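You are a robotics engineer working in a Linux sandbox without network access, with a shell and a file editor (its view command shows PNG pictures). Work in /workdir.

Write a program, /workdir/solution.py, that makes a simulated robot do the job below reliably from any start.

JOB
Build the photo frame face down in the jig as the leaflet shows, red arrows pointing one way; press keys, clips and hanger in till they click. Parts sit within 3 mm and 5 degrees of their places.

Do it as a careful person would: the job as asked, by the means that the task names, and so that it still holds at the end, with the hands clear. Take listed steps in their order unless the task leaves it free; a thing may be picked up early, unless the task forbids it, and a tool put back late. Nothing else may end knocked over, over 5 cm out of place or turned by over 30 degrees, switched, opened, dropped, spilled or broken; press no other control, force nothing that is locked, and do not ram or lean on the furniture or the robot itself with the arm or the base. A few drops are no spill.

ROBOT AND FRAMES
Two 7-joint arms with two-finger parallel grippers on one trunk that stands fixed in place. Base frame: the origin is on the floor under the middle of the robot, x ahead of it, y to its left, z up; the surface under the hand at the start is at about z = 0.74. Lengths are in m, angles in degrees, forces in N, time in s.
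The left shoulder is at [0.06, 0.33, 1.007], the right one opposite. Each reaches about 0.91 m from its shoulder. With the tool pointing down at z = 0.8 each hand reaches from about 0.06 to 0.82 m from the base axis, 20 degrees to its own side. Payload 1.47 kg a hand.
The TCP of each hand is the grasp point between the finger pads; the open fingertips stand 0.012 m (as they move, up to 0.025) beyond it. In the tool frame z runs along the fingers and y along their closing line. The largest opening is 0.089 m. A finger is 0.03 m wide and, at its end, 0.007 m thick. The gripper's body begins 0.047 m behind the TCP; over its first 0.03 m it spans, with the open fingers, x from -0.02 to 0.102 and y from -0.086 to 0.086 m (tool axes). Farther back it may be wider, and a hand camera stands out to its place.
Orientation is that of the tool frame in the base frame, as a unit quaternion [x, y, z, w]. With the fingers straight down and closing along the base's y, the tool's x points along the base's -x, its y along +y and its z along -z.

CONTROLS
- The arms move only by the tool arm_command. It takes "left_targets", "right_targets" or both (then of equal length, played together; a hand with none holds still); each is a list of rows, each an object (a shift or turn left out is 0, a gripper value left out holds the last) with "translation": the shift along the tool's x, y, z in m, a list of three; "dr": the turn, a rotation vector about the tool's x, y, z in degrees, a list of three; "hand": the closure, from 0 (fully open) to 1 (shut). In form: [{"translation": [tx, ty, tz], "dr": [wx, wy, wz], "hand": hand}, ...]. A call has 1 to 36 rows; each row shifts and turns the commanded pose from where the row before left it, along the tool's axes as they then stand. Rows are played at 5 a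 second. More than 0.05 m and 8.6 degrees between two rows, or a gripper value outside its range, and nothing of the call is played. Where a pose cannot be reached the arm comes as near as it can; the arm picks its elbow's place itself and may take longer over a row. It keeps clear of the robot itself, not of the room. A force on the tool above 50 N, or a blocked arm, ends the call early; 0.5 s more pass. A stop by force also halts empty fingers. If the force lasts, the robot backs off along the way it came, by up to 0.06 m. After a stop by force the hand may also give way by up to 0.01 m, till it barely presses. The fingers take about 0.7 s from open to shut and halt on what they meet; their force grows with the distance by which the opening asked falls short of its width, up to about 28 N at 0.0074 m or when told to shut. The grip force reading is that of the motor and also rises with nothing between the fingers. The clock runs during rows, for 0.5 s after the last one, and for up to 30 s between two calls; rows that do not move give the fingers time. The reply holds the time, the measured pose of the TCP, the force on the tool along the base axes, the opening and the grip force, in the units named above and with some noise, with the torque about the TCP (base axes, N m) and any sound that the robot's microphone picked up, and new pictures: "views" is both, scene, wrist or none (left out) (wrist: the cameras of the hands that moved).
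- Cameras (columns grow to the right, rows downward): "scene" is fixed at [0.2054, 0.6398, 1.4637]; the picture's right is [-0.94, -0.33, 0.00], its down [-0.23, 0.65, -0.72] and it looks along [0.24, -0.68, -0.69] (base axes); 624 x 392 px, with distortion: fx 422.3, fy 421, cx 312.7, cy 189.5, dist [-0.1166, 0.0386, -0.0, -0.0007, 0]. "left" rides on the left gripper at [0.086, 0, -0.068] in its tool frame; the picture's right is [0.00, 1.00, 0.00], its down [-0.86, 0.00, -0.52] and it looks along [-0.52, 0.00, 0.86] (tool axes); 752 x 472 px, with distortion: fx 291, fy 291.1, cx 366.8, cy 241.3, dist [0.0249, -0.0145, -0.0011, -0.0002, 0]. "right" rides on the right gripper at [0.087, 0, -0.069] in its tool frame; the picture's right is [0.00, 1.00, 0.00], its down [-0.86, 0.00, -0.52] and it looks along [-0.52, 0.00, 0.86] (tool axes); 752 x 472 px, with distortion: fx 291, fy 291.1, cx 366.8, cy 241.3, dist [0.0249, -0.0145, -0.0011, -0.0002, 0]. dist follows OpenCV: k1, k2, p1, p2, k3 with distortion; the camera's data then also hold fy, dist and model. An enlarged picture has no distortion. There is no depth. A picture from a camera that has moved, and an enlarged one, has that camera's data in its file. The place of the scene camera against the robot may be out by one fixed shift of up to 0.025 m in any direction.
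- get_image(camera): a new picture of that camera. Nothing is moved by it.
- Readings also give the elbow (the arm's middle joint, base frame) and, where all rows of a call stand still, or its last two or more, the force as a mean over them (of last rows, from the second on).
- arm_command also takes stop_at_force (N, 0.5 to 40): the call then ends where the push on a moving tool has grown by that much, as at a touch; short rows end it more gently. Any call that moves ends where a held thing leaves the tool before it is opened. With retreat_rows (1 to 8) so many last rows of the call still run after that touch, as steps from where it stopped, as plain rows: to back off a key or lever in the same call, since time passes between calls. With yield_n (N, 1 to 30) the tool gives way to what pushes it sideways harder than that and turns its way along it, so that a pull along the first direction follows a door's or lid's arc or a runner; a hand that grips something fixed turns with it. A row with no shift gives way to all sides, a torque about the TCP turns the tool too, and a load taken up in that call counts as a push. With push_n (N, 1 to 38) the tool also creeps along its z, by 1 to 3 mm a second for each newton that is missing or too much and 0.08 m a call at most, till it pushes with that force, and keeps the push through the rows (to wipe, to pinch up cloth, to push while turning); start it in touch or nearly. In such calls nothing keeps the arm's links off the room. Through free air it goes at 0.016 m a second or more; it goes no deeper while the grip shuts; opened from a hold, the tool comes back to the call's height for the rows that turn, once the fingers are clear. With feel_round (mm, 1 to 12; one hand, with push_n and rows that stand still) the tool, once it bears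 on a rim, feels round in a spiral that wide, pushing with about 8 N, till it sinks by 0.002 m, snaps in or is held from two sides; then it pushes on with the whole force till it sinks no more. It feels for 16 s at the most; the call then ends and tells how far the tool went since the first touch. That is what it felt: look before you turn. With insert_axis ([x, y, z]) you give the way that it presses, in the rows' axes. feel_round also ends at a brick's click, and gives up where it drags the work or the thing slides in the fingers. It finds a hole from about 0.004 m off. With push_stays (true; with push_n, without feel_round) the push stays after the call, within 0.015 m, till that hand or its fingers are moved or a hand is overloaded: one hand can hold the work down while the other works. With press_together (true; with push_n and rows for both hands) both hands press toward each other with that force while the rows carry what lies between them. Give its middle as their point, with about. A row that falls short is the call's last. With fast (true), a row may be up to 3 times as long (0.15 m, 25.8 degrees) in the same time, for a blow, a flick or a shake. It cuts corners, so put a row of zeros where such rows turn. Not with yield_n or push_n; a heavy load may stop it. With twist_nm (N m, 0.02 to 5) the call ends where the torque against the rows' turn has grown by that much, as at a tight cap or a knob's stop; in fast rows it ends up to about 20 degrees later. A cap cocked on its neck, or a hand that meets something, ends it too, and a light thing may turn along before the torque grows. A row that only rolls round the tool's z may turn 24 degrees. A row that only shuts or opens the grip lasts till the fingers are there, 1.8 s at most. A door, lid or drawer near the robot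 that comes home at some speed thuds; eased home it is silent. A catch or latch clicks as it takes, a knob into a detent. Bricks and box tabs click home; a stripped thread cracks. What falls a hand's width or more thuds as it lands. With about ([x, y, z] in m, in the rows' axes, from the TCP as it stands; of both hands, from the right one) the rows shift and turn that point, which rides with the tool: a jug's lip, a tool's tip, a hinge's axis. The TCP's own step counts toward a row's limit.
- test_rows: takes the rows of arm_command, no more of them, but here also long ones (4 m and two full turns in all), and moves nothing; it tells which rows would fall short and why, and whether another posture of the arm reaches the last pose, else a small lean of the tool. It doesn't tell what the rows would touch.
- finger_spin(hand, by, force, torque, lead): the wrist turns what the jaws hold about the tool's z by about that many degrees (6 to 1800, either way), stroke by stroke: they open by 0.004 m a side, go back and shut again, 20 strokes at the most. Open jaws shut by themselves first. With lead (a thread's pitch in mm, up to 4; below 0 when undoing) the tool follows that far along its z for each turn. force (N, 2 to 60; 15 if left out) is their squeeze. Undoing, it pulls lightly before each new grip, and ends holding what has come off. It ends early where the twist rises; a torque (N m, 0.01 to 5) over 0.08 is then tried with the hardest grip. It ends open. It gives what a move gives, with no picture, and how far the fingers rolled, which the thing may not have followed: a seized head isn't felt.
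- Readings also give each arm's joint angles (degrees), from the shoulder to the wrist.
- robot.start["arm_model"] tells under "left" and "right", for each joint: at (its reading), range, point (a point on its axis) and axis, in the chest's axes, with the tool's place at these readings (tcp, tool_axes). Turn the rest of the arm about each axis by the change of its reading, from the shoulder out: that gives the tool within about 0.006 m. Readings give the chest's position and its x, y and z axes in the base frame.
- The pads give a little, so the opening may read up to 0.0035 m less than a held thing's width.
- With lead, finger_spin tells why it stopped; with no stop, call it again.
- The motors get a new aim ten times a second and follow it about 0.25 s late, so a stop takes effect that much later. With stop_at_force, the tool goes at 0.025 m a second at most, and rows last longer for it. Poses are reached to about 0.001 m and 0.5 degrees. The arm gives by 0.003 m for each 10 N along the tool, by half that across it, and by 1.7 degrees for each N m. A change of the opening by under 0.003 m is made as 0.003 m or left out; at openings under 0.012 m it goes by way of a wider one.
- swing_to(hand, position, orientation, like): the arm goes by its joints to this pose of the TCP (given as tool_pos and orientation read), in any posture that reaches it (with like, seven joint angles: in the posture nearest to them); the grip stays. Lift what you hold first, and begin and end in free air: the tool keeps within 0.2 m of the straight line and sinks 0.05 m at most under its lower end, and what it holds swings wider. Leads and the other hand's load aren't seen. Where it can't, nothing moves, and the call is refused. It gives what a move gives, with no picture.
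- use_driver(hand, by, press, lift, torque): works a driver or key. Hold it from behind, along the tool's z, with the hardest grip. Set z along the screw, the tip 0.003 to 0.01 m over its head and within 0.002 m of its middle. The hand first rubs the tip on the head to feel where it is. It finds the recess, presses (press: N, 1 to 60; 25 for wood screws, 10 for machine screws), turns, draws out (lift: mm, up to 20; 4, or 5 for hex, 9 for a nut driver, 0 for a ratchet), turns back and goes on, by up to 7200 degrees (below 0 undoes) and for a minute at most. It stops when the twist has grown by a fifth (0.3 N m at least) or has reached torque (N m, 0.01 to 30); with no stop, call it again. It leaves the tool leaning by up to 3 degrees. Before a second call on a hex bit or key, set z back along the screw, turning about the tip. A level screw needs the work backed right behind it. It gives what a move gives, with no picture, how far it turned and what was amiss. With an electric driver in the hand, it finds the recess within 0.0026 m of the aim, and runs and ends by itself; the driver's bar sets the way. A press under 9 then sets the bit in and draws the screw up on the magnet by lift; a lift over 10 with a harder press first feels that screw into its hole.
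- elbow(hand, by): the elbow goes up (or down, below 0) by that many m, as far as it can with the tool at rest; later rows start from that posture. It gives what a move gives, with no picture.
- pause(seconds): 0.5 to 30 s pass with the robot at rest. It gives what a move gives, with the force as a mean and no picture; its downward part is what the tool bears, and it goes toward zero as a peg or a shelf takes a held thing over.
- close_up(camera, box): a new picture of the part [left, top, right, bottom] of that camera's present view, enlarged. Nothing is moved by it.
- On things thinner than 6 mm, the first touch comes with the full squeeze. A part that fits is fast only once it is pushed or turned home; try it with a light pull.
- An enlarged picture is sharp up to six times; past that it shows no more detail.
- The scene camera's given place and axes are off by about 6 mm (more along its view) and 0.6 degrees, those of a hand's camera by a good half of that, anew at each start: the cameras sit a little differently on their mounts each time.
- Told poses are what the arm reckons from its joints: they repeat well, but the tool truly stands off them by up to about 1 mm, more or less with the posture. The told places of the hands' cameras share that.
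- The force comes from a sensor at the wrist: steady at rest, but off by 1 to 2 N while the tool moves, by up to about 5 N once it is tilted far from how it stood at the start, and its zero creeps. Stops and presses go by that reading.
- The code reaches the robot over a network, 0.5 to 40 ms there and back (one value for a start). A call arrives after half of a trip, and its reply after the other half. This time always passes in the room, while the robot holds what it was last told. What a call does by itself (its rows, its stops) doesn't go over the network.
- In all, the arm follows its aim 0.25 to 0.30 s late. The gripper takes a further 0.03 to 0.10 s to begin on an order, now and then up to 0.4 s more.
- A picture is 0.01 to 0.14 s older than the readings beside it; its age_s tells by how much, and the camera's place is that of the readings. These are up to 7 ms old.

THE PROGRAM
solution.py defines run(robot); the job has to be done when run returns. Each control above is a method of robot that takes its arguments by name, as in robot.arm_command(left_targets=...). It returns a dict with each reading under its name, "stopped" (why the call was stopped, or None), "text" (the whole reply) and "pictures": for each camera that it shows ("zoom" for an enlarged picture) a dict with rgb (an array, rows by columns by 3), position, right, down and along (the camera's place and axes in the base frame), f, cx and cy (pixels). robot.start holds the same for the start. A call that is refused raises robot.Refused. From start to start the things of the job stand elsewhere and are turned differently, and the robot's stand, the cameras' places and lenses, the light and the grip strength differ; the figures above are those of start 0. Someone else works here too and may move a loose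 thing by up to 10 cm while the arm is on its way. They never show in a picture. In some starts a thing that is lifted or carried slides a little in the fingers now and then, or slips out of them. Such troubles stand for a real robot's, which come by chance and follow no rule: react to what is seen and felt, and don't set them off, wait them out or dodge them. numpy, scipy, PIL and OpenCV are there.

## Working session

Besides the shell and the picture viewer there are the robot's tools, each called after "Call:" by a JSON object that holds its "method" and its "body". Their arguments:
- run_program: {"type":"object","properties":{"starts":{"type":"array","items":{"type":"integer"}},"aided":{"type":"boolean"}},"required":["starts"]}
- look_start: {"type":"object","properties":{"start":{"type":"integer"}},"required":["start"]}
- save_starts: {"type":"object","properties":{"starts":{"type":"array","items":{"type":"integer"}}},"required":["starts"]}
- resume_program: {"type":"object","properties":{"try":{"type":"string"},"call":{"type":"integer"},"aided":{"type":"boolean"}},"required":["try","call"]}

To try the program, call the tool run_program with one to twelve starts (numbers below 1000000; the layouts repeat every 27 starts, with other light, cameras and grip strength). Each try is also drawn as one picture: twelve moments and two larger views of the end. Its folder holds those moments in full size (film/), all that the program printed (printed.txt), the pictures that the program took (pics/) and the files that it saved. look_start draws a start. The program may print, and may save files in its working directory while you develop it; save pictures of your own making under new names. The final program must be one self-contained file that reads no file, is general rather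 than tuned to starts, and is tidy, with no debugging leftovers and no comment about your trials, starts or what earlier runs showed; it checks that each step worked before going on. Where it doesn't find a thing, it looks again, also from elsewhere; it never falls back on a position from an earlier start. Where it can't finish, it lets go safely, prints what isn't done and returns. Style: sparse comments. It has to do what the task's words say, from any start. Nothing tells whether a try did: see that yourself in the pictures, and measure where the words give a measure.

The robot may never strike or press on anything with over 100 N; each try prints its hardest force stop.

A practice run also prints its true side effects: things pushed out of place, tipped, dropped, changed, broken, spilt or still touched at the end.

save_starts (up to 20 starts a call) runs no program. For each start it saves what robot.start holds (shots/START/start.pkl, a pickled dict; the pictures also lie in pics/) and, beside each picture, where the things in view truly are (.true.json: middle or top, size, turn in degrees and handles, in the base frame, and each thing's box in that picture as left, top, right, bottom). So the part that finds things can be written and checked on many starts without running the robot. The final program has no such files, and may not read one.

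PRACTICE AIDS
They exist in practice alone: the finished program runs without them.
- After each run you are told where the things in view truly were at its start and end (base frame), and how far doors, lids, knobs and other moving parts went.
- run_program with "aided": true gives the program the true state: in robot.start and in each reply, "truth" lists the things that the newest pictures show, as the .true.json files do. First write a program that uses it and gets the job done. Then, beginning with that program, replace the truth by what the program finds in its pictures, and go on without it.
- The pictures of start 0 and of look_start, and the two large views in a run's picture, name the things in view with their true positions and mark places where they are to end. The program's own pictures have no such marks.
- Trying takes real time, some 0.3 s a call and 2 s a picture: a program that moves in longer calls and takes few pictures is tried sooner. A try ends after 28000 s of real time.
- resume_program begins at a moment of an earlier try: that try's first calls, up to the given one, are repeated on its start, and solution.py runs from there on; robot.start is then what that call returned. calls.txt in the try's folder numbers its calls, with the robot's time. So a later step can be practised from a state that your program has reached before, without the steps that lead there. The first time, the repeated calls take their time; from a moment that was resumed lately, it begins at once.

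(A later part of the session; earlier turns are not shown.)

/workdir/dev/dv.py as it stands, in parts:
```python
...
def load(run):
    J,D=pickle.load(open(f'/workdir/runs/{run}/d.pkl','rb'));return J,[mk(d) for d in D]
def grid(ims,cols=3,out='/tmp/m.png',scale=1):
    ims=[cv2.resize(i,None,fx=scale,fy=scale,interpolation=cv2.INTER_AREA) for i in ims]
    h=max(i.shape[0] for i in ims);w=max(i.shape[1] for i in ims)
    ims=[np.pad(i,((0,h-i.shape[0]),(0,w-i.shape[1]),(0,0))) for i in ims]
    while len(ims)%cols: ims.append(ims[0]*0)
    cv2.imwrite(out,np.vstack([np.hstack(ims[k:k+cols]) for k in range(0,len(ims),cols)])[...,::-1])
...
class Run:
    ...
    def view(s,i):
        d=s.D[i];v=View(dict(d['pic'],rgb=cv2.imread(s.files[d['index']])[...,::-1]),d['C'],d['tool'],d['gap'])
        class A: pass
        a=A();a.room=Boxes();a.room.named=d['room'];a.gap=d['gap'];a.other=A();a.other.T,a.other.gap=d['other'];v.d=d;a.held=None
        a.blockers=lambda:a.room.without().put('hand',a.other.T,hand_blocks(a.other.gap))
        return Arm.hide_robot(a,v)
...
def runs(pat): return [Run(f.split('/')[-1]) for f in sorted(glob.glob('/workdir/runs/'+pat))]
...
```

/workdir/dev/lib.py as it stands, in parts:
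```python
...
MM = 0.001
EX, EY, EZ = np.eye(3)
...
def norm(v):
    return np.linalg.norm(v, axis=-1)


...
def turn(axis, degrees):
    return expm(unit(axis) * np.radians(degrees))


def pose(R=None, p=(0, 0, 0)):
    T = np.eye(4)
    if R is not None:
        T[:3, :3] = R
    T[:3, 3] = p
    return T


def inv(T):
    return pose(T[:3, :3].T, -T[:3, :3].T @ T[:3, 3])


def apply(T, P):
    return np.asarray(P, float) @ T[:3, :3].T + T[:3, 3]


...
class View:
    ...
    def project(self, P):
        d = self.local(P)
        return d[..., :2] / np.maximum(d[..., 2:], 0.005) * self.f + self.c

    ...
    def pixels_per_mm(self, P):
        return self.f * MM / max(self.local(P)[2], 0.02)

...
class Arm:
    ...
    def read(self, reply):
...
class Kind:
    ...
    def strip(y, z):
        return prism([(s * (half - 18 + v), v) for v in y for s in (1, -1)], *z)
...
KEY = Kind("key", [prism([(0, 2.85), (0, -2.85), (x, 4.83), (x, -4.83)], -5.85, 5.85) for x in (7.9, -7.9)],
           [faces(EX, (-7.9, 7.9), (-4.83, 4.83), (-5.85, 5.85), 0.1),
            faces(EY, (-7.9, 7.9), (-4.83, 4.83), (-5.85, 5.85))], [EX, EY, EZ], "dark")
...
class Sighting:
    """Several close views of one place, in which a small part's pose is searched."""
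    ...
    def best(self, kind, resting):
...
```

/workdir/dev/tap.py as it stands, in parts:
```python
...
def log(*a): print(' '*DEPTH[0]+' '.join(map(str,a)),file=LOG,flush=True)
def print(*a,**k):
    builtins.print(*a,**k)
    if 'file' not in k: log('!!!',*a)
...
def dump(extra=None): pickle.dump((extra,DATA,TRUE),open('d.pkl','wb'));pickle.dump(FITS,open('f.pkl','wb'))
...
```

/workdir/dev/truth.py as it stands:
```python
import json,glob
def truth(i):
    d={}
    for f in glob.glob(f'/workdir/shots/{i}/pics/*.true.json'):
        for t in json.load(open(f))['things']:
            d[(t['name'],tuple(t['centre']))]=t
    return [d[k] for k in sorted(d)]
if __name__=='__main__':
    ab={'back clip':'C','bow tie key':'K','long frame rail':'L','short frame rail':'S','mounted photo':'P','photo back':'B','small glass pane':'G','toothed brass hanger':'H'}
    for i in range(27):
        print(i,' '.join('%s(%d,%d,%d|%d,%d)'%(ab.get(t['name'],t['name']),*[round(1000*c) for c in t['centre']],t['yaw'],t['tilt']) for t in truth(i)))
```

```bash
cd /workdir && cp -r src src_ctx5 && cat dev/dv.py dev/k1.py dev/lg.py dev/lint.py && ls runs | tail -30
```

```text
import sys,pickle;sys.path.insert(0,'/workdir/dev')
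from lib import *
from scipy.optimize import least_squares
np.set_printoptions(precision=2,suppress=True,linewidth=200)
def mk(d):
    v=View.__new__(View);v.blockers=None;v.__dict__.update(d);return v
def load(run):
    J,D=pickle.load(open(f'/workdir/runs/{run}/d.pkl','rb'));return J,[mk(d) for d in D]
def grid(ims,cols=3,out='/tmp/m.png',scale=1):
    ims=[cv2.resize(i,None,fx=scale,fy=scale,interpolation=cv2.INTER_AREA) for i in ims]
    h=max(i.shape[0] for i in ims);w=max(i.shape[1] for i in ims)
    ims=[np.pad(i,((0,h-i.shape[0]),(0,w-i.shape[1]),(0,0))) for i in ims]
    while len(ims)%cols: ims.append(ims[0]*0)
    cv2.imwrite(out,np.vstack([np.hstack(ims[k:k+cols]) for k in range(0,len(ims),cols)])[...,::-1])
def draw(v,model=None,T=None,im=None,col=(255,0,0),gamma=1):
    im=((v.rgb/255.)**gamma*255).astype('u1') if im is None else im
    if model is not None:
        for u in visible_outline(model,v,T)[1]: cv2.circle(im,tuple((u*8).round().astype(int)),8,col,-1,cv2.LINE_AA,3)
    return im
def rect(v,O,a,b,ra,rb,ppm,tick=5,gamma=.8):
    A,B=np.meshgrid(np.arange(ra[0],ra[1],1/ppm),np.arange(rb[0],rb[1],1/ppm))
    im=sample(v.rgb,v.project(O+(A[...,None]*np.array(a)+B[...,None]*np.array(b))*MM));im=((im/255.)**gamma*255).astype('u1')
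    o=im.copy()
    for t in range(int(np.ceil(ra[0]/tick))*tick,int(ra[1]),tick):
        x=int(round((t-ra[0])*ppm));cv2.line(o,(x,0),(x,2000),(0,255,255),1)
    for t in range(int(np.ceil(rb[0]/tick))*tick,int(rb[1]),tick):
        x=int(round((t-rb[0])*ppm));cv2.line(o,(0,x),(2000,x),(0,255,255),1)
    im=cv2.addWeighted(im,.75,o,.25,0)
    for t in range(int(np.ceil(ra[0]/tick/2))*tick*2,int(ra[1]),tick*2): cv2.putText(im,str(t),(int((t-ra[0])*ppm)+1,11),0,.4,(255,0,0),1)
    for t in range(int(np.ceil(rb[0]/tick/2))*tick*2,int(rb[1]),tick*2): cv2.putText(im,str(t),(0,int((t-rb[0])*ppm)-1),0,.4,(255,0,0),1)
    return im
def se3(x): return pose(expm(np.radians(x[3:6])),np.array(x[:3])*MM)
def pfit(make,x0,views,solid,reaches=(25,15,8,5,3,2),shade=None,prior=.3):
    x0=np.array(x0,float);n0=len(x0);x=np.r_[x0,np.zeros(2*len(views))]
    for reach in reaches:
        G=make(x[:n0]);W=np.vstack(G) if solid else np.reshape(G,(-1,3));O=[]
        for k,v in enumerate(views):
            sh=v.C[:3,:2]@x[n0+2*k:n0+2*k+2]*MM;uv=v.project(W+sh)
            if solid:
                E=[];o=0;H=[]
                for P in G:
                    h=cv2.convexHull(uv[o:o+len(P)].astype('f4'),returnPoints=False)[:,0]+o;o+=len(P);E+=list(zip(h,np.roll(h,-1)));H.append(uv[h])
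                E=np.array(E)
            else: E=np.arange(len(W)).reshape(-1,2)
            l=norm(uv[E[:,1]]-uv[E[:,0]])+1e-9;e=np.cumsum(l);at=np.arange(2,e[-1],5);j=np.searchsorted(e,at);s=(1-(e[j]-at)/l[j])[:,None]
            a,b=E[j].T;d=unit(uv[b]-uv[a]);n=np.c_[d[:,1],-d[:,0]];u=v.project(W[a]+s*(W[b]-W[a])+sh);ok=v.shows(u)
            if solid:
                for h in H:
                    d=np.roll(h,-1,0)-h;N=np.c_[d[:,1],-d[:,0]];ok&=((u+1.5*n)@N.T-np.sum(h*N,1)).max(1)>0
            if not ok.any(): continue
            o,st=find_edges(v,u[ok],n[ok],reach,shade);O.append((k,v,a[ok],b[ok],s[ok],u[ok]+o[:,None]*n[ok],n[ok],st))
        def f(x):
            G=make(x[:n0]);W=np.vstack(G) if solid else np.reshape(G,(-1,3))
            return np.concatenate([np.sum((v.project(W[a]+s*(W[b]-W[a])+v.C[:3,:2]@x[n0+2*k:n0+2*k+2]*MM)-o)*n,1)*st for k,v,a,b,s,o,n,st in O]+[np.tile(x[n0:]*1.0,60),(x[:n0]-x0)*prior])
        r=least_squares(f,x,loss='cauchy',f_scale=max(reach/4,.6),max_nfev=15);x=r.x
    print('med',np.median(abs(r.fun)).round(2),'shifts',abs(x[n0:]).max().round(2));return x[:n0]
import glob
class Run:
    def __init__(s,name):
        s.dir=glob.glob(f'/workdir/runs/{name}')[-1];s.name=s.dir.split('/')[-1];s.extra,s.D,s.true=pickle.load(open(s.dir+'/d.pkl','rb'))
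        s.files=sorted((f for f in glob.glob(s.dir+'/pics/*.png') if '/000_' not in f),key=lambda f:int(f.split('/')[-1].split('_')[0]))
    def view(s,i):
        d=s.D[i];v=View(dict(d['pic'],rgb=cv2.imread(s.files[d['index']])[...,::-1]),d['C'],d['tool'],d['gap'])
        class A: pass
        a=A();a.room=Boxes();a.room.named=d['room'];a.gap=d['gap'];a.other=A();a.other.T,a.other.gap=d['other'];v.d=d;a.held=None
        a.blockers=lambda:a.room.without().put('hand',a.other.T,hand_blocks(a.other.gap))
        return Arm.hide_robot(a,v)
    def tagged(s,tag): return [i for i,d in enumerate(s.D) if d.get('tag')==tag]
def runs(pat): return [Run(f.split('/')[-1]) for f in sorted(glob.glob('/workdir/runs/'+pat))]
KINDS={k.name:k for k in RAILS+SHEETS+SMALL}
def getfit(r,n):
    if not hasattr(r,'F'): r.F=pickle.load(open(r.dir+'/f.pkl','rb'));r.byi={d['index']:i for i,d in enumerate(r.D)}
    m,vi,bl,T,S,sc=r.F[n];model=KINDS[m].model if isinstance(m,str) else Wire(m);vs=[r.view(r.byi[i]) for i in vi]
    for v,b in zip(vs,bl): v.blockers=Boxes();v.blockers.named=b
    return model,vs,T,S,sc
def showfit(r,n,gamma=.6):
    model,vs,T,S,sc=getfit(r,n);return [draw(v,model,S,draw(v,model,T,col=(0,255,255),gamma=gamma)) for v in vs]
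class FakeRobot:
    class Refused(Exception): pass
    def __init__(s,n=0): s.start=pickle.load(open(f'/workdir/shots/{n}/start.pkl','rb'))
def bench(n,J=None):
    b=Builder(FakeRobot(n))
    for a in b.arms:
        T=pose(downward(-a.side*60),[0.3,a.side*0.5,TABLE_TOP+.28]);a.q=a.postures(T)[0];a.T=a.aim=T
    if J is not None:
        b.J=J;b.jig_by={a:J for a in b.arms};b.fence(at(200,0,-7));b.use(b.arms[0]);b.located=True
    return b
def jig_of(n):
    from truth import truth
    g=[t for t in truth(n) if t['name']=='small glass pane'][0]['centre'];return pose(None,[g[0]-.085,g[1]+.215,.7485])
def kinematic():
    def follow(s,path,gap=None,**k):
        q=s.rehearse(s.q,[s.aim]+list(path))
        if q is None: raise NoWay('sim short')
        s.q=q;s.T=s.aim=path[-1]
        if gap is not None: s.gap=gap
    Arm.follow=lambda s,path,gap=None,step=0,**k:follow(s,path,gap)
    Arm.rest=lambda s,*a:None
    def swing_to(r,hand,position,like,orientation):
        return {hand+'_tool_pos':position,hand+'_orientation':orientation,hand+'_joint angles':like,hand+'_wrist_force':[0,0,0],hand+'_wrist_torque':[0,0,0],hand+'_finger_gap':r.arms[hand].gap,'stopped':None}
    FakeRobot.swing_to=swing_to
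def kbench(n):
    kinematic();b=bench(n,jig_of(n));b.arms[0].robot.arms={a.name:a for a in b.arms};return b
from dv import *
import time
for n in range(int(sys.argv[1]),27,2):
    b=kbench(n);out=[]
    for arm in b.arms[::-1]:
        try:
            b.use(arm)
            arm.travel(pose(downward(-arm.side * 60), apply(b.J, [-0.03, 0, 0.075])), gap=OPEN)
            arm.travel(arm.eye_pose(apply(b.J, EX * 0.05), sight_from(180, 12), 0.3, 0, 10), gap=OPEN)
            out.append(any(arm.vantage(b.J[:3, 3], sight_from(arm.side * az, tilt), 0.3) for tilt in (35, 25) for az in (130, 100, 70)))
        except Failed as e: out.append(str(e))
    for it in STEPS[:2]: b.home.update(it)
    parts=[b.remember(k,b.J@RESTS[k]) for k in SHEETS];b.use(b.arms[0])
    for part,(k,place) in zip(parts,SHEET_PLACES):
        try:
            arm,p,pl,way=b.plan_pinch(part,place);s=f'{arm.name[0]}{p.inward[:2].astype(int)}>{(pl[:3,:3]@p.inward)[:2].round().astype(int)}p{p.pitch}{"!"*(len(way)==3)}'
            b.use(arm);T=part.T@p.open;Arm.zoom=lambda *a:1;s+=f" v{len(b.two_views(arm,way[0],way[1:],p.opening,0,0))}";arm.follow([T],.002)
            arm.held,arm.in_hand=k,inv(p.shut);arm.follow([arm.aloft(arm.aim,EZ,.002)])
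            S=b.J@pl;arm.travel(arm.aloft(p.propped(S,p.pitch)@p.shut,EZ,arm.gap),p.lowering(S,p.shut,b.J[2,3]+RIM)[0][::23])
            Arm.zoom=lambda *a:1
            E=arm.T@arm.in_hand;s+=f' w{len(b.close_views(E[:3,3]-EZ*.03,.27,.32,2,arm.other,E[:3,2]))}';b.park(arm.other)
        except Failed as e: s+=' '+str(e)
        arm.held=None;b.forget(part);out.append(s)
    print(n,b.J[:2,3]*1000,*out,sep=' | ',flush=True)
import sys,glob,re
f=sorted(glob.glob(f'/workdir/runs/{sys.argv[1]}/log.txt'))[-1];a,b=(int(x) for x in sys.argv[2:4]) if len(sys.argv)>2 else (0,1e9);n=0;last=None
for l in open(f):
    m=re.search(r'# ?(\d+)',l)
    if m: n=int(m[1])
    m=re.match(r'\s*fit\d+ [a-z ]+(\[[^]]*\])',l)
    if m and m[1]==last: continue
    last=m and m[1]
    if a<=n<=b and not re.search(r'swing_to \[\].*\d $|^ *> inspect_small|> feel_down|[lr] \[(13|22|30|38|1)\] .*[0-9] *$|< direct_g|< handover|fence|calib|\[3?\.?5\].*[0-9] *$|< inspect_flat|> press|< seat_sheet True|heard: snap *$|> gather|< gather|> direct_g|> handover_g|< put.*True|< press True',l):
        l=re.sub(r'stopped in row (\d+) \(\w+ hand\): (the force on the tool changed by as much as was asked)?',r'STOP\1 ',l)
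        print(re.sub(r'(?<=\S) +',' ',l.rstrip()).replace('[ ','[')[:210])
import ast,builtins,re,symtable
s=open('/workdir/dev/lib.py').read();t=symtable.symtable(s,'lib','exec');G={x.get_name() for x in t.get_symbols() if x.is_assigned() or x.is_imported() or x.is_namespace()}|set(dir(builtins))
def walk(t):
    for x in t.get_symbols():
        if x.is_global() and x.get_name() not in G: print('undefined',x.get_name(),t.get_name())
    for c in t.get_children(): walk(c)
walk(t)
for n in ast.walk(ast.parse(s)):
    if isinstance(n,(ast.FunctionDef,ast.ClassDef)) and len(re.findall(r'\b'+n.name+r'\b',s))<2: print('unused',n.name)
for n in G-set(dir(builtins)):
    if len(re.findall(r'\b'+n+r'\b',s))<2: print('unused',n)
A={m for m in re.findall(r'\b(?:self|arm|giver|taker|builder)\.(\w+)',s)}
D={n.name for n in ast.walk(ast.parse(s)) if isinstance(n,ast.FunctionDef)}|{n.attr for n in ast.walk(ast.parse(s)) if isinstance(n,ast.Attribute) and isinstance(n.ctx,ast.Store)}|{n.id for n in ast.walk(ast.parse(s)) if isinstance(n,ast.Name) and isinstance(n.ctx,ast.Store) and n.id.isupper()}
print('no attr',A-D,'| lines',s.count('\n'),'longest',max(map(len,s.split('\n'))))
015_start31
015_start34
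015_start35
015_start37
015_start38
015_start43
015_start47
015_start48
015_start49
016_start0
017_start54
017_start56
017_start61
017_start62
017_start74
017_start75
018_start61
019_start61
020_start101
020_start102
020_start82
020_start83
020_start85
020_start87
020_start88
020_start90
020_start91
020_start95
020_start96
020_start97
```

```bash
cd /workdir && for r in runs/020_*; do echo "== $r"; cat $r/printed.txt | cut -c1-140 | uniq -c | head -14; done
```

```text
== runs/020_start101
      1 Looking again: the long rail slipped out.
      1 Looking again: the long rail does not go in.
      3 Looking again: the fingers did not close on the key.
      2 Looking again: the clip slipped out.
      1 The frame is built.
      1 calls 1588 pics 271 t 2899 cpu 299 real 3805
== runs/020_start102
     21 Looking again: no way to take the clip.
      1 Stopped: too many attempts failed.
      1 Not done: clip 4, hanger.
      1 calls 982 pics 193 t 1991 cpu 463 real 2870
== runs/020_start82
      1 Looking again: the place for the clip does not look as it should.
      1 Looking again: the hanger is not where it was.
      1 The frame is built.
      1 calls 1188 pics 215 t 2174 cpu 201 real 2923
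== runs/020_start83
      1 Looking again: the fingers did not close on the key.
      1 Looking again: the key slipped out.
      1 Looking again: the fingers did not close on the clip.
      1 Looking again: right arm cannot reach [ 0.23 -0.2   0.82].
      1 Looking again: the hanger slipped out.
      1 Looking again: the place for the hanger does not look as it should.
      1 The frame is built.
      1 calls 1558 pics 276 t 2731 cpu 254 real 3504
== runs/020_start85
      1 Looking again: the fingers did not close on the key.
      1 Looking again: the place for the clip does not look as it should.
      1 The frame is built.
      1 calls 1090 pics 179 t 1927 cpu 114 real 2575
== runs/020_start87
      1 The frame is built.
      1 calls 908 pics 140 t 1542 cpu 70 real 2025
== runs/020_start88
      1 Looking again: the fingers did not close on the key.
      1 Stopped: the glass does not lie flat in the frame.
      1 Not done: glass, photo, back, clip 1, clip 2, clip 3, clip 4, hanger.
      1 calls 616 pics 98 t 1022 cpu 46 real 1339
== runs/020_start90
      1 Looking again: the fingers did not close on the key.
      1 Looking again: the key is not home.
      2 Looking again: the key does not go in.
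      1 Looking again: the key is not where it was.
     19 Looking again: the key does not go in.
      1 Stopped: too many attempts failed.
      1 Not done: key 1, key 2, key 3, key 4, glass, photo, back, clip 1, clip 2, clip 3, clip 4, hanger.
      1 calls 3370 pics 734 t 6722 cpu 728 real 10037
== runs/020_start91
     24 Looking again: left arm cannot reach [ 0.6  -0.16  0.82].
      1 Stopped: too many attempts failed.
      1 Not done: key 1, key 2, key 3, key 4, glass, photo, back, clip 1, clip 2, clip 3, clip 4, hanger.
      1 calls 298 pics 64 t 497 cpu 30 real 503
== runs/020_start95
      2 Looking again: the fingers did not close on the key.
      1 Looking again: the key is not home.
      1 Stopped: no key is to be seen.
      1 Not done: key 4, glass, photo, back, clip 1, clip 2, clip 3, clip 4, hanger.
      1 calls 1065 pics 235 t 2245 cpu 436 real 2779
== runs/020_start96
      1 Looking again: the long rail does not go in.
      1 Looking again: the key is not home.
     21 Looking again: the key does not go in.
      1 Looking again: the place for the key does not look as it should.
      1 Stopped: too many attempts failed.
      1 Not done: key 2, key 3, key 4, glass, photo, back, clip 1, clip 2, clip 3, clip 4, hanger.
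      1 calls 3815 pics 789 t 7707 cpu 852 real 11778
== runs/020_start97
      1 Looking again: the short rail slipped out.
      1 Looking again: the fingers did not close on the key.
      1 Looking again: the key slipped out.
      1 Looking again: the key is not home.
      8 Looking again: the key does not go in.
      1 Looking again: the key slipped out.
      4 Looking again: the key does not go in.
      2 Looking again: the key slipped out.
      3 Looking again: the key does not go in.
      1 Stopped: too many attempts failed.
      1 Not done: key 3, key 4, glass, photo, back, clip 1, clip 2, clip 3, clip 4, hanger.
      1 calls 3143 pics 687 t 6320 cpu 788 real 9080
```

```bash
cd /workdir && cat > dev/t2.py <<'E'
from dv import *
import re
for r in runs('020*'):
    J=r.extra;seen={}
    for i in sorted(r.true):
        for t in r.true[i] or []:
            if t['name']=='bow tie key':
                p=apply(inv(J),t['centre'])*1000
                if abs(abs(p[0])-92)<12 and abs(abs(p[1])-67)<12 and p[2]<27: seen[(int(np.sign(p[0])),int(np.sign(p[1])))]=(round(t['centre'][2]*1000),t['tilt'],t['yaw'])
    print(r.name,seen)
E
cd dev && python3 t2.py; cd ..; for s in 90 95 96 97; do echo == $s; grep -n -B22 "the key is not home" runs/020_start$s/log.txt | grep -v "\[13\]\|\[22\]\|\[30\]\|\[38\]" | cut -c1-260 | head -14; done
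```

```text
020_start101 {(1, -1): (772, 0, -90.0), (1, 1): (772, 0, 2.0), (-1, -1): (772, 0, -180.0), (-1, 1): (772, 0, -87.0)}
020_start102 {(1, -1): (772, 0, -90.0), (1, 1): (772, 0, 179.0), (-1, -1): (772, 0, -1.0), (-1, 1): (772, 0, 90.0)}
020_start82 {(1, -1): (772, 0, 91.0), (-1, -1): (772, 0, -179.0), (-1, 1): (772, 0, 90.0), (1, 1): (772, 0, -179.0)}
020_start83 {(1, -1): (772, 0, -91.0), (1, 1): (772, 0, 0.0), (-1, -1): (772, 0, 180.0), (-1, 1): (772, 0, -90.0)}
020_start85 {(1, -1): (772, 0, 92.0), (1, 1): (772, 0, -179.0), (-1, -1): (772, 0, 179.0), (-1, 1): (772, 0, -90.0)}
020_start87 {(1, -1): (772, 0, -89.0), (1, 1): (772, 0, -180.0), (-1, -1): (772, 0, -180.0), (-1, 1): (772, 0, -91.0)}
020_start88 {(1, -1): (772, 0, -91.0), (1, 1): (772, 0, -178.0), (-1, -1): (772, 0, 1.0), (-1, 1): (772, 0, 91.0)}
020_start90 {(1, -1): (772, 180, 0.0)}
020_start91 {}
020_start95 {(1, -1): (772, 0, 91.0), (1, 1): (772, 0, -1.0), (-1, -1): (772, 0, -1.0), (-1, 1): (772, 180, 180.0)}
020_start96 {(1, -1): (772, 0, -91.0), (1, 1): (772, 180, -89.0)}
020_start97 {(1, -1): (772, 0, 90.0), (1, 1): (772, 0, -1.0), (-1, -1): (772, 180, 91.0)}
== 90
157- fit57 marks [v63 v64] 0.90 [-0.61  0.4   0.49] [ 0.02  0.   -0.05] 
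158- fit58 key [v65] 0.76 [ 0.36 -0.   -0.02] [ 0.06  0.05 -0.02] err [ 0.3 -0.6 -0.1] tilt 0/180 yaw 45/0.0
159- # 344 r  [3] [ 682.5 -145.8  810.8] [-0.4, 0.0, 0.1] 0.016 stopped in row 11 (right hand): the force on the tool changed by as much as was asked
160- # 345 r  [9, 3.5] [ 680.5 -143.8  802.9] [0.0, -0.2, 0.3] 0.016 the right tool went since the first touch: [-0.0027, 0.0015, -0.0077]|stopped in row 2 (right hand): it sank and bears again, or is held from two sides
161- # 346 r  [1] [ 680.7 -143.7  802.9] [0.1, -0.2, 1.9] 0.016 
162-< put_small True 0.4s
163-> press #349 right T[ 687. -150.  778.] 0
164- # 353 r  [3] [ 687.7 -150.7  802. ] [-0.5, -0.1, 0.0] 0.0 stopped in row 18 (right hand): the force on the tool changed by as much as was asked
169- # 358 r  [1] [ 687.2 -150.8  802. ] [-1.0, -0.3, 2.3] 0.0 
170- push False [-3.5, -2.1, 42.0] [-0.5 -0.1  0. ] [-1.  -0.3  2.3]
171- # 364 r  [3] [ 687.4 -149.9  801.9] [-0.3, -0.3, 0.0] 0.0 stopped in row 18 (right hand): the force on the tool changed by as much as was asked
176- # 369 r  [1] [ 687.  -150.1  801.9] [-0.6, -0.1, 2.0] 0.0 
177- push False [-4.0, -1.8, 41.7] [-0.4 -0.2  0. ] [-0.6 -0.1  2. ]
178-< press False 0.1s
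== 95
260- fit90 marks [v114 v115] 0.94 [-0.86  1.22 -0.36] [-0.02 -0.01  0.16] 
261- fit91 key [v116] 0.77 [ 0.73  0.   -0.03] [-0.05  1.12 -0.15] err [ 0.4  0.7 -0.7] tilt 1/180 yaw 45/-180.0
262- # 613 l  [3] [449.7  32.4 809. ] [0.0, 0.4, 0.9] 0.0099 stopped in row 8 (left hand): the force on the tool changed by as much as was asked
263- # 614 l  [9, 3.5] [450.4  31.8 803. ] [-0.4, 0.7, 1.5] 0.0099 the left tool went since the first touch: [0.0002, 0.0001, -0.0061]|stopped in row 2 (left hand): it sank and bears again, or is held from two sides
264- # 615 l  [1] [450.6  31.5 803. ] [0.1, 0.5, 0.9] 0.0099 
265-< put_small True 0.5s
266-> press #618 left T[453.  36. 778.] 3
267- # 625 l  [3] [453.5  35.2 802.5] [-0.3, 0.7, 1.3] 0.0 stopped in row 16 (left hand): the force on the tool changed by as much as was asked
272- # 630 l  [1] [453.5  35.6 802.5] [-0.2, 0.5, 0.8] 0.0 
273- push False [-6.7, 4.5, 42.8] [0.  0.4 0. ] [-0.2  0.5  0.8]
274- # 636 l  [3] [453.7  36.  802.4] [-0.1, 0.2, 1.3] 0.0 stopped in row 16 (left hand): the force on the tool changed by as much as was asked
279- # 641 l  [1] [454.   35.7 802.5] [-0.4, 0.5, 1.4] 0.0 
280- push False [-6.6, 5.0, 43.0] [ 0.3 -0.3  0.1] [-0.4  0.5  1.4]
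281-< press False 0.1s
== 96
243- fit101 marks [v83 v84] 0.88 [ 0.32  0.58 -0.13] [-0.02  0.    0.  ] 
244- fit102 key [v85] 0.83 [-0.5   0.09 -0.02] [ 0.06 -0.68  0.37] err [ 0.4 -0.6 -0.4] tilt 1/178 yaw -46/-90.0
245- # 475 r  [3] [533.8  29.5 809.9] [-0.3, -0.5, 1.0] 0.0158 stopped in row 10 (right hand): the force on the tool changed by as much as was asked
246- # 476 r  [9, 3.5] [531.5  31.3 803. ] [0.1, -0.6, 1.6] 0.0158 the right tool went since the first touch: [-0.0025, 0.0015, -0.0065]|stopped in row 2 (right hand): it sank and bears again, or is held from two sides
247- # 477 r  [1] [531.5  31.4 803. ] [0.1, -0.3, 0.8] 0.0158 
248-< put_small True 0.4s
249-> press #480 right T[538.  34. 778.] 1
250- # 487 r  [3] [538.6  34.1 802.4] [-0.1, -0.5, 1.2] 0.0 stopped in row 17 (right hand): the force on the tool changed by as much as was asked
255- # 492 r  [1] [538.6  33.8 802.4] [0.0, -0.3, 0.8] 0.0 
256- push False [-3.7, -2.7, 42.2] [ 0.  -0.3  0. ] [ 0.  -0.3  0.8]
257- # 501 r  [3] [538.4  34.4 802.2] [0.1, -0.3, 1.1] 0.0 stopped in row 16 (right hand): the force on the tool changed by as much as was asked
262- # 506 r  [1] [538.4  33.7 803.1] [-0.2, -0.3, 0.8] 0.0 
263- push False [-2.8, -2.2, 41.4] [ 0.  -0.7  0.9] [-0.2 -0.3  0.8]
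264-< press False 0.1s
== 97
220- fit76 marks [v86 v87] 0.80 [-1.2   1.38 -0.41] [-0.06  0.02 -0.07] 
221- fit77 key [v88] 0.81 [ 0.18  0.01 -0.02] [-0.05  0.92  0.39] err [ 0.2 -0.5  0.4] tilt 1/179 yaw -45/90.0
222- # 458 l  [3] [ 499.9 -103.7  810.4] [-0.4, -0.2, 0.1] 0.0159 stopped in row 10 (left hand): the force on the tool changed by as much as was asked
223- # 459 l  [9, 3.5] [ 497.4 -103.   803.4] [-0.2, 0.2, 0.5] 0.0159 the left tool went since the first touch: [-0.0025, 0.0013, -0.0069]|stopped in row 2 (left hand): it sank and bears again, or is held from two sides
224- # 460 l  [1] [ 497.5 -103.1  803.4] [-0.6, 0.3, 2.6] 0.0159 
225-< put_small True 0.5s
226-> press #463 left T[ 503. -100.  778.] 2
227- # 467 l  [3] [504.  -99.3 802.6] [-0.4, 0.1, 0.4] 0.0 stopped in row 17 (left hand): the force on the tool changed by as much as was asked
232- # 472 l  [1] [503.4 -99.1 802.5] [0.0, 0.0, 0.4] 0.0 
233- push False [-5.3, 3.0, 42.4] [-0.6  0.2 -0.1] [0.  0.  0.4]
234- # 479 l  [3] [503.3 -99.6 802.6] [-0.3, 0.1, 0.3] 0.0 stopped in row 17 (left hand): the force on the tool changed by as much as was asked
239- # 484 l  [1] [503.  -99.3 802.6] [0.1, -0.2, 0.6] 0.0 
240- push False [-4.9, 2.9, 42.3] [-0.3  0.3  0. ] [ 0.1 -0.2  0.6]
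241-< press False 0.1s
```

```bash
cd /workdir && cat > dev/t2.py <<'E'
from dv import *
from truth import truth
for n in range(27):
    print(n,[t['tilt'] for t in truth(n) if t['name']=='bow tie key'],end=' ; ')
print()
for r in runs('020*'):
    import re
    for l in open(r.dir+'/log.txt'):
        if l.strip().startswith('< inspect_small <key'):
            m=re.search(r'tilt (\d+)/(\d+)',l)
            if m and int(m[2])>20: print(r.name,l.strip()[:150])
E
cd dev && python3 t2.py
```

```text
0 [0, 0, 0, 0] ; 1 [0, 0, 0, 0] ; 2 [0, 90, 0, 0] ; 3 [0, 0, 0, 0] ; 4 [90, 0, 0, 0] ; 5 [90, 0, 0, 0] ; 6 [0, 0, 0, 0] ; 7 [0, 0, 0, 90] ; 8 [90, 0, 0, 0] ; 9 [90, 0, 0, 0] ; 10 [0, 0, 90, 0] ; 11 [0, 0, 0, 0] ; 12 [0, 0, 0, 0] ; 13 [0, 0, 0, 0] ; 14 [90, 0, 180, 0] ; 15 [90, 90, 0, 0] ; 16 [0, 0, 0, 0] ; 17 [90, 0, 0, 0] ; 18 [90, 0, 0, 0] ; 19 [90, 0, 0, 0] ; 20 [0, 0, 0] ; 21 [0, 0, 0, 0] ; 22 [0, 0, 0, 90] ; 23 [0, 0, 0, 0] ; 24 [90, 0, 0, 0] ; 25 [0, 90, 0, 0] ; 26 [0, 0, 0, 0] ; 
020_start101 < inspect_small <key [ 59. 134.   5.] up [ 0. -1. -0.] err [ 0.5  0.2 -0.3] tilt 90/90 yaw 155/155.0> 2.1s
020_start101 < inspect_small <key [-207.  210.   -3.] up [-0. -1. -0.] err [0.1 0.5 0. ] tilt 90/90 yaw -144/-144.0> 2.0s
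020_start101 < inspect_small <key [-15. 140.   6.] up [ 0.01 -1.    0.01] err [ 0.3 -0.4 -0. ] tilt 90/90 yaw 180/180.0> 1.6s
020_start101 < inspect_small <key [-15. 140.   6.] up [ 0.01 -1.    0.  ] err [0.3 0.1 0.2] tilt 90/90 yaw 180/180.0> 1.9s
020_start101 < inspect_small <key [-10. 159.   6.] up [ 0.   -1.    0.06] err [-0.2 -0.1 -0.1] tilt 87/90 yaw -91/89.0> 1.8s
020_start101 < inspect_small <key [-14. 142.   6.] up [ 0.01 -1.    0.  ] err [-0.6 -0.4  0. ] tilt 90/90 yaw -180/-179.0> 1.7s
020_start83 < inspect_small <key [-178.  442.   -3.] up [ 0.   -1.   -0.02] err [-0.3  0.6  0.4] tilt 91/90 yaw 171/-9.0> 2.1s
020_start83 < inspect_small <key [-43. 144.   6.] up [-0.02 -1.   -0.02] err [ 0.   0.7 -0.1] tilt 91/90 yaw -179/0.0> 1.6s
020_start83 < inspect_small <key [-45. 140.   6.] up [-0.   -1.   -0.02] err [0.3 1.  0. ] tilt 91/90 yaw -179/-180.0> 1.7s
020_start83 < inspect_small <key [-92.  67.  33.] up [-0.02 -0.81 -0.58] err [-0.2  0.9  0.3] tilt 125/55 yaw -134/76.0> 1.8s
020_start85 < inspect_small <key [-193.  113.   -3.] up [ 0.01 -1.    0.  ] err [-0.3  0.2  0.4] tilt 90/90 yaw -77/-77.0> 1.6s
020_start85 < inspect_small <key [-105.  175.    6.] up [-0. -1. -0.] err [-0.2 -0.   0.3] tilt 90/90 yaw -180/-180.0> 1.6s
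020_start88 < inspect_small <key [-77. 444.  -3.] up [ 0.   -1.   -0.01] err [-0.4  0.3  0.2] tilt 91/90 yaw -178/-178.0> 1.8s
020_start88 < inspect_small <key [-137.  176.    6.] up [-0. -1. -0.] err [-0.4  0.4  0.3] tilt 90/90 yaw -180/180.0> 1.5s
020_start90 < inspect_small <key [-194.   88.   -3.] up [-0.02 -1.   -0.06] err [-0.3 -0.3  0.3] tilt 93/90 yaw -78/103.0> 2.1s
020_start90 < inspect_small <key [-135.  174.    6.] up [ 0. -1. -0.] err [0.1 0.2 0.5] tilt 90/90 yaw 180/0.0> 1.6s
020_start91 < inspect_small <key [-70. 446.  -1.] up [-1. -0. -0.] err [ 0.6 -0.1 -0.2] tilt 90/90 yaw 140/173.0> 1.7s
020_start95 < inspect_small <key [-39. 453.  -2.] up [-0.  0.  1.] err [-0.1  0.3 -0.1] tilt 0/180 yaw -144/-9.0> 1.7s
020_start95 < inspect_small <key [-158.  444.   -3.] up [-0.01 -1.   -0.02] err [-0.6  0.4  0.1] tilt 91/90 yaw 167/-14.0> 1.8s
020_start95 < inspect_small <key [-135.  174.    6.] up [-0. -1. -0.] err [-0.5  0.7  0.5] tilt 90/90 yaw -179/1.0> 1.7s
020_start95 < inspect_small <key [-134.  175.    6.] up [ 0. -1. -0.] err [-0.3  0.4  0.6] tilt 90/90 yaw -180/0.0> 1.7s
020_start96 < inspect_small <key [-191.  201.   -4.] up [-0. -1.  0.] err [-0.4 -0.2 -0. ] tilt 90/90 yaw 167/167.0> 2.5s
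020_start96 < inspect_small <key [-196.  135.   -1.] up [-1.    0.   -0.01] err [-0.2 -0.4  0. ] tilt 90/90 yaw -39/-102.0> 1.6s
020_start97 < inspect_small <key [-142.    3.    5.] up [-0.01 -1.   -0.05] err [-0.   0.4 -1.2] tilt 93/90 yaw -64/116.0> 1.7s
020_start97 < inspect_small <key [-167.   25.    6.] up [-0. -0.  1.] err [ 0.8  0.1 -0.8] tilt 0/180 yaw -151/164.0> 2.0s
020_start97 < inspect_small <key [-135.  176.    7.] up [ 0.   -0.01  1.  ] err [ 0.  -0.4  0.2] tilt 0/180 yaw 135/90.0> 1.8s
020_start97 < inspect_small <key [-134.  176.    7.] up [-0.   -0.01  1.  ] err [ 0.1 -0.5  0.5] tilt 0/180 yaw 135/-90.0> 1.9s
020_start97 < inspect_small <key [-135.  175.    7.] up [ 0.   -0.01  1.  ] err [-0.5 -0.3  0.2] tilt 0/180 yaw 134/-91.0> 1.6s
020_start97 < inspect_small <key [-176.  169.    6.] up [ 0.   -1.   -0.04] err [ 0.  -0.3  0.6] tilt 92/90 yaw -65/115.0> 1.7s
020_start97 < inspect_small <key [-47.  31.  14.] up [-0. -1. -0.] err [ 0.2  0.4 -1. ] tilt 90/90 yaw -43/137.0> 2.0s
020_start97 < inspect_small <key [-131.  178.    6.] up [-0.   -1.    0.01] err [0.4 0.3 0.3] tilt 89/90 yaw -46/134.0> 1.6s
```

```bash
cd /workdir && cat > dev/keys.py <<'E'
from dv import *
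import re
def keycases(pat='020*'):
    out=[]
    for r in runs(pat):
        L=open(r.dir+'/log.txt').read().split('\n');call=None
        for l in L:
            m=re.search(r'> inspect_small #(\d+)',l)
            if m: call=int(m[1])
            if l.strip().startswith('< inspect_small <key'):
                p=np.array([float(x) for x in re.search(r'<key \[([^]]*)\]',l)[1].split()]);m=re.search(r'tilt (\d+)/(\d+) yaw (\S+)/(\S+)>',l)
                if not m: continue
                P=apply(r.extra,p*MM);idx=[i for i,d in enumerate(r.D) if d['call']>call][:3]
                vs=[r.view(i) for i in idx];ok=[k for k,v in enumerate(vs) if norm(v.project(P)-[376,236])<150 and v.pixels_per_mm(P)>5]
                vs=[vs[k] for k in ok]
                T,sc=Sighting(vs,P,'dark').best(KEY,True)
                t=min((t for t in r.true[r.D[idx[0]]['index']] if t['name']=='bow tie key'),key=lambda t:norm(t['centre']-P))
                if sc<.7: continue
                if abs(T[2,2])>.7: T=T if (T[2,2]>0)==(t['tilt']<90) else T@pose(turn(EX,180))
                out.append((r.name,[idx[k] for k in ok],T,t['tilt'],t['yaw']))
    return out
if __name__=='__main__':
    C=keycases();pickle.dump(C,open('/workdir/dev/keys.pkl','wb'));print(len(C))
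E
cd dev && time python3 keys.py && cat > t2.py <<'E'
from dv import *
C=pickle.load(open('keys.pkl','rb'));R={};ims=[]
def crop(v,T):
    u=v.project(T[:3,3]).astype(int);im=np.pad(v.rgb,((200,200),(200,200),(0,0)))[u[1]+70:u[1]+330,u[0]+70:u[0]+330];return cv2.resize(((im/255.)**.5*255).astype('u1'),None,fx=1.25,fy=1.25)
sel=[c for c in C if c[3]==0][::14][:3]+[c for c in C if c[3]==180][:3]+[c for c in C if c[3]==90][::6][:4]
for n,idx,T,tilt,yaw in sel:
    r=R.setdefault(n,Run(n))
    for i in (idx+idx)[:3]:
        im=crop(r.view(i),T);cv2.putText(im,f'{n[9:]} t{tilt}',(3,15),0,.5,(255,0,0),1);ims.append(im)
grid(ims,6)
E
python3 t2.py
```

```text
120
real	1m30.016s
user	1m27.108s
sys	0m1.621s
```

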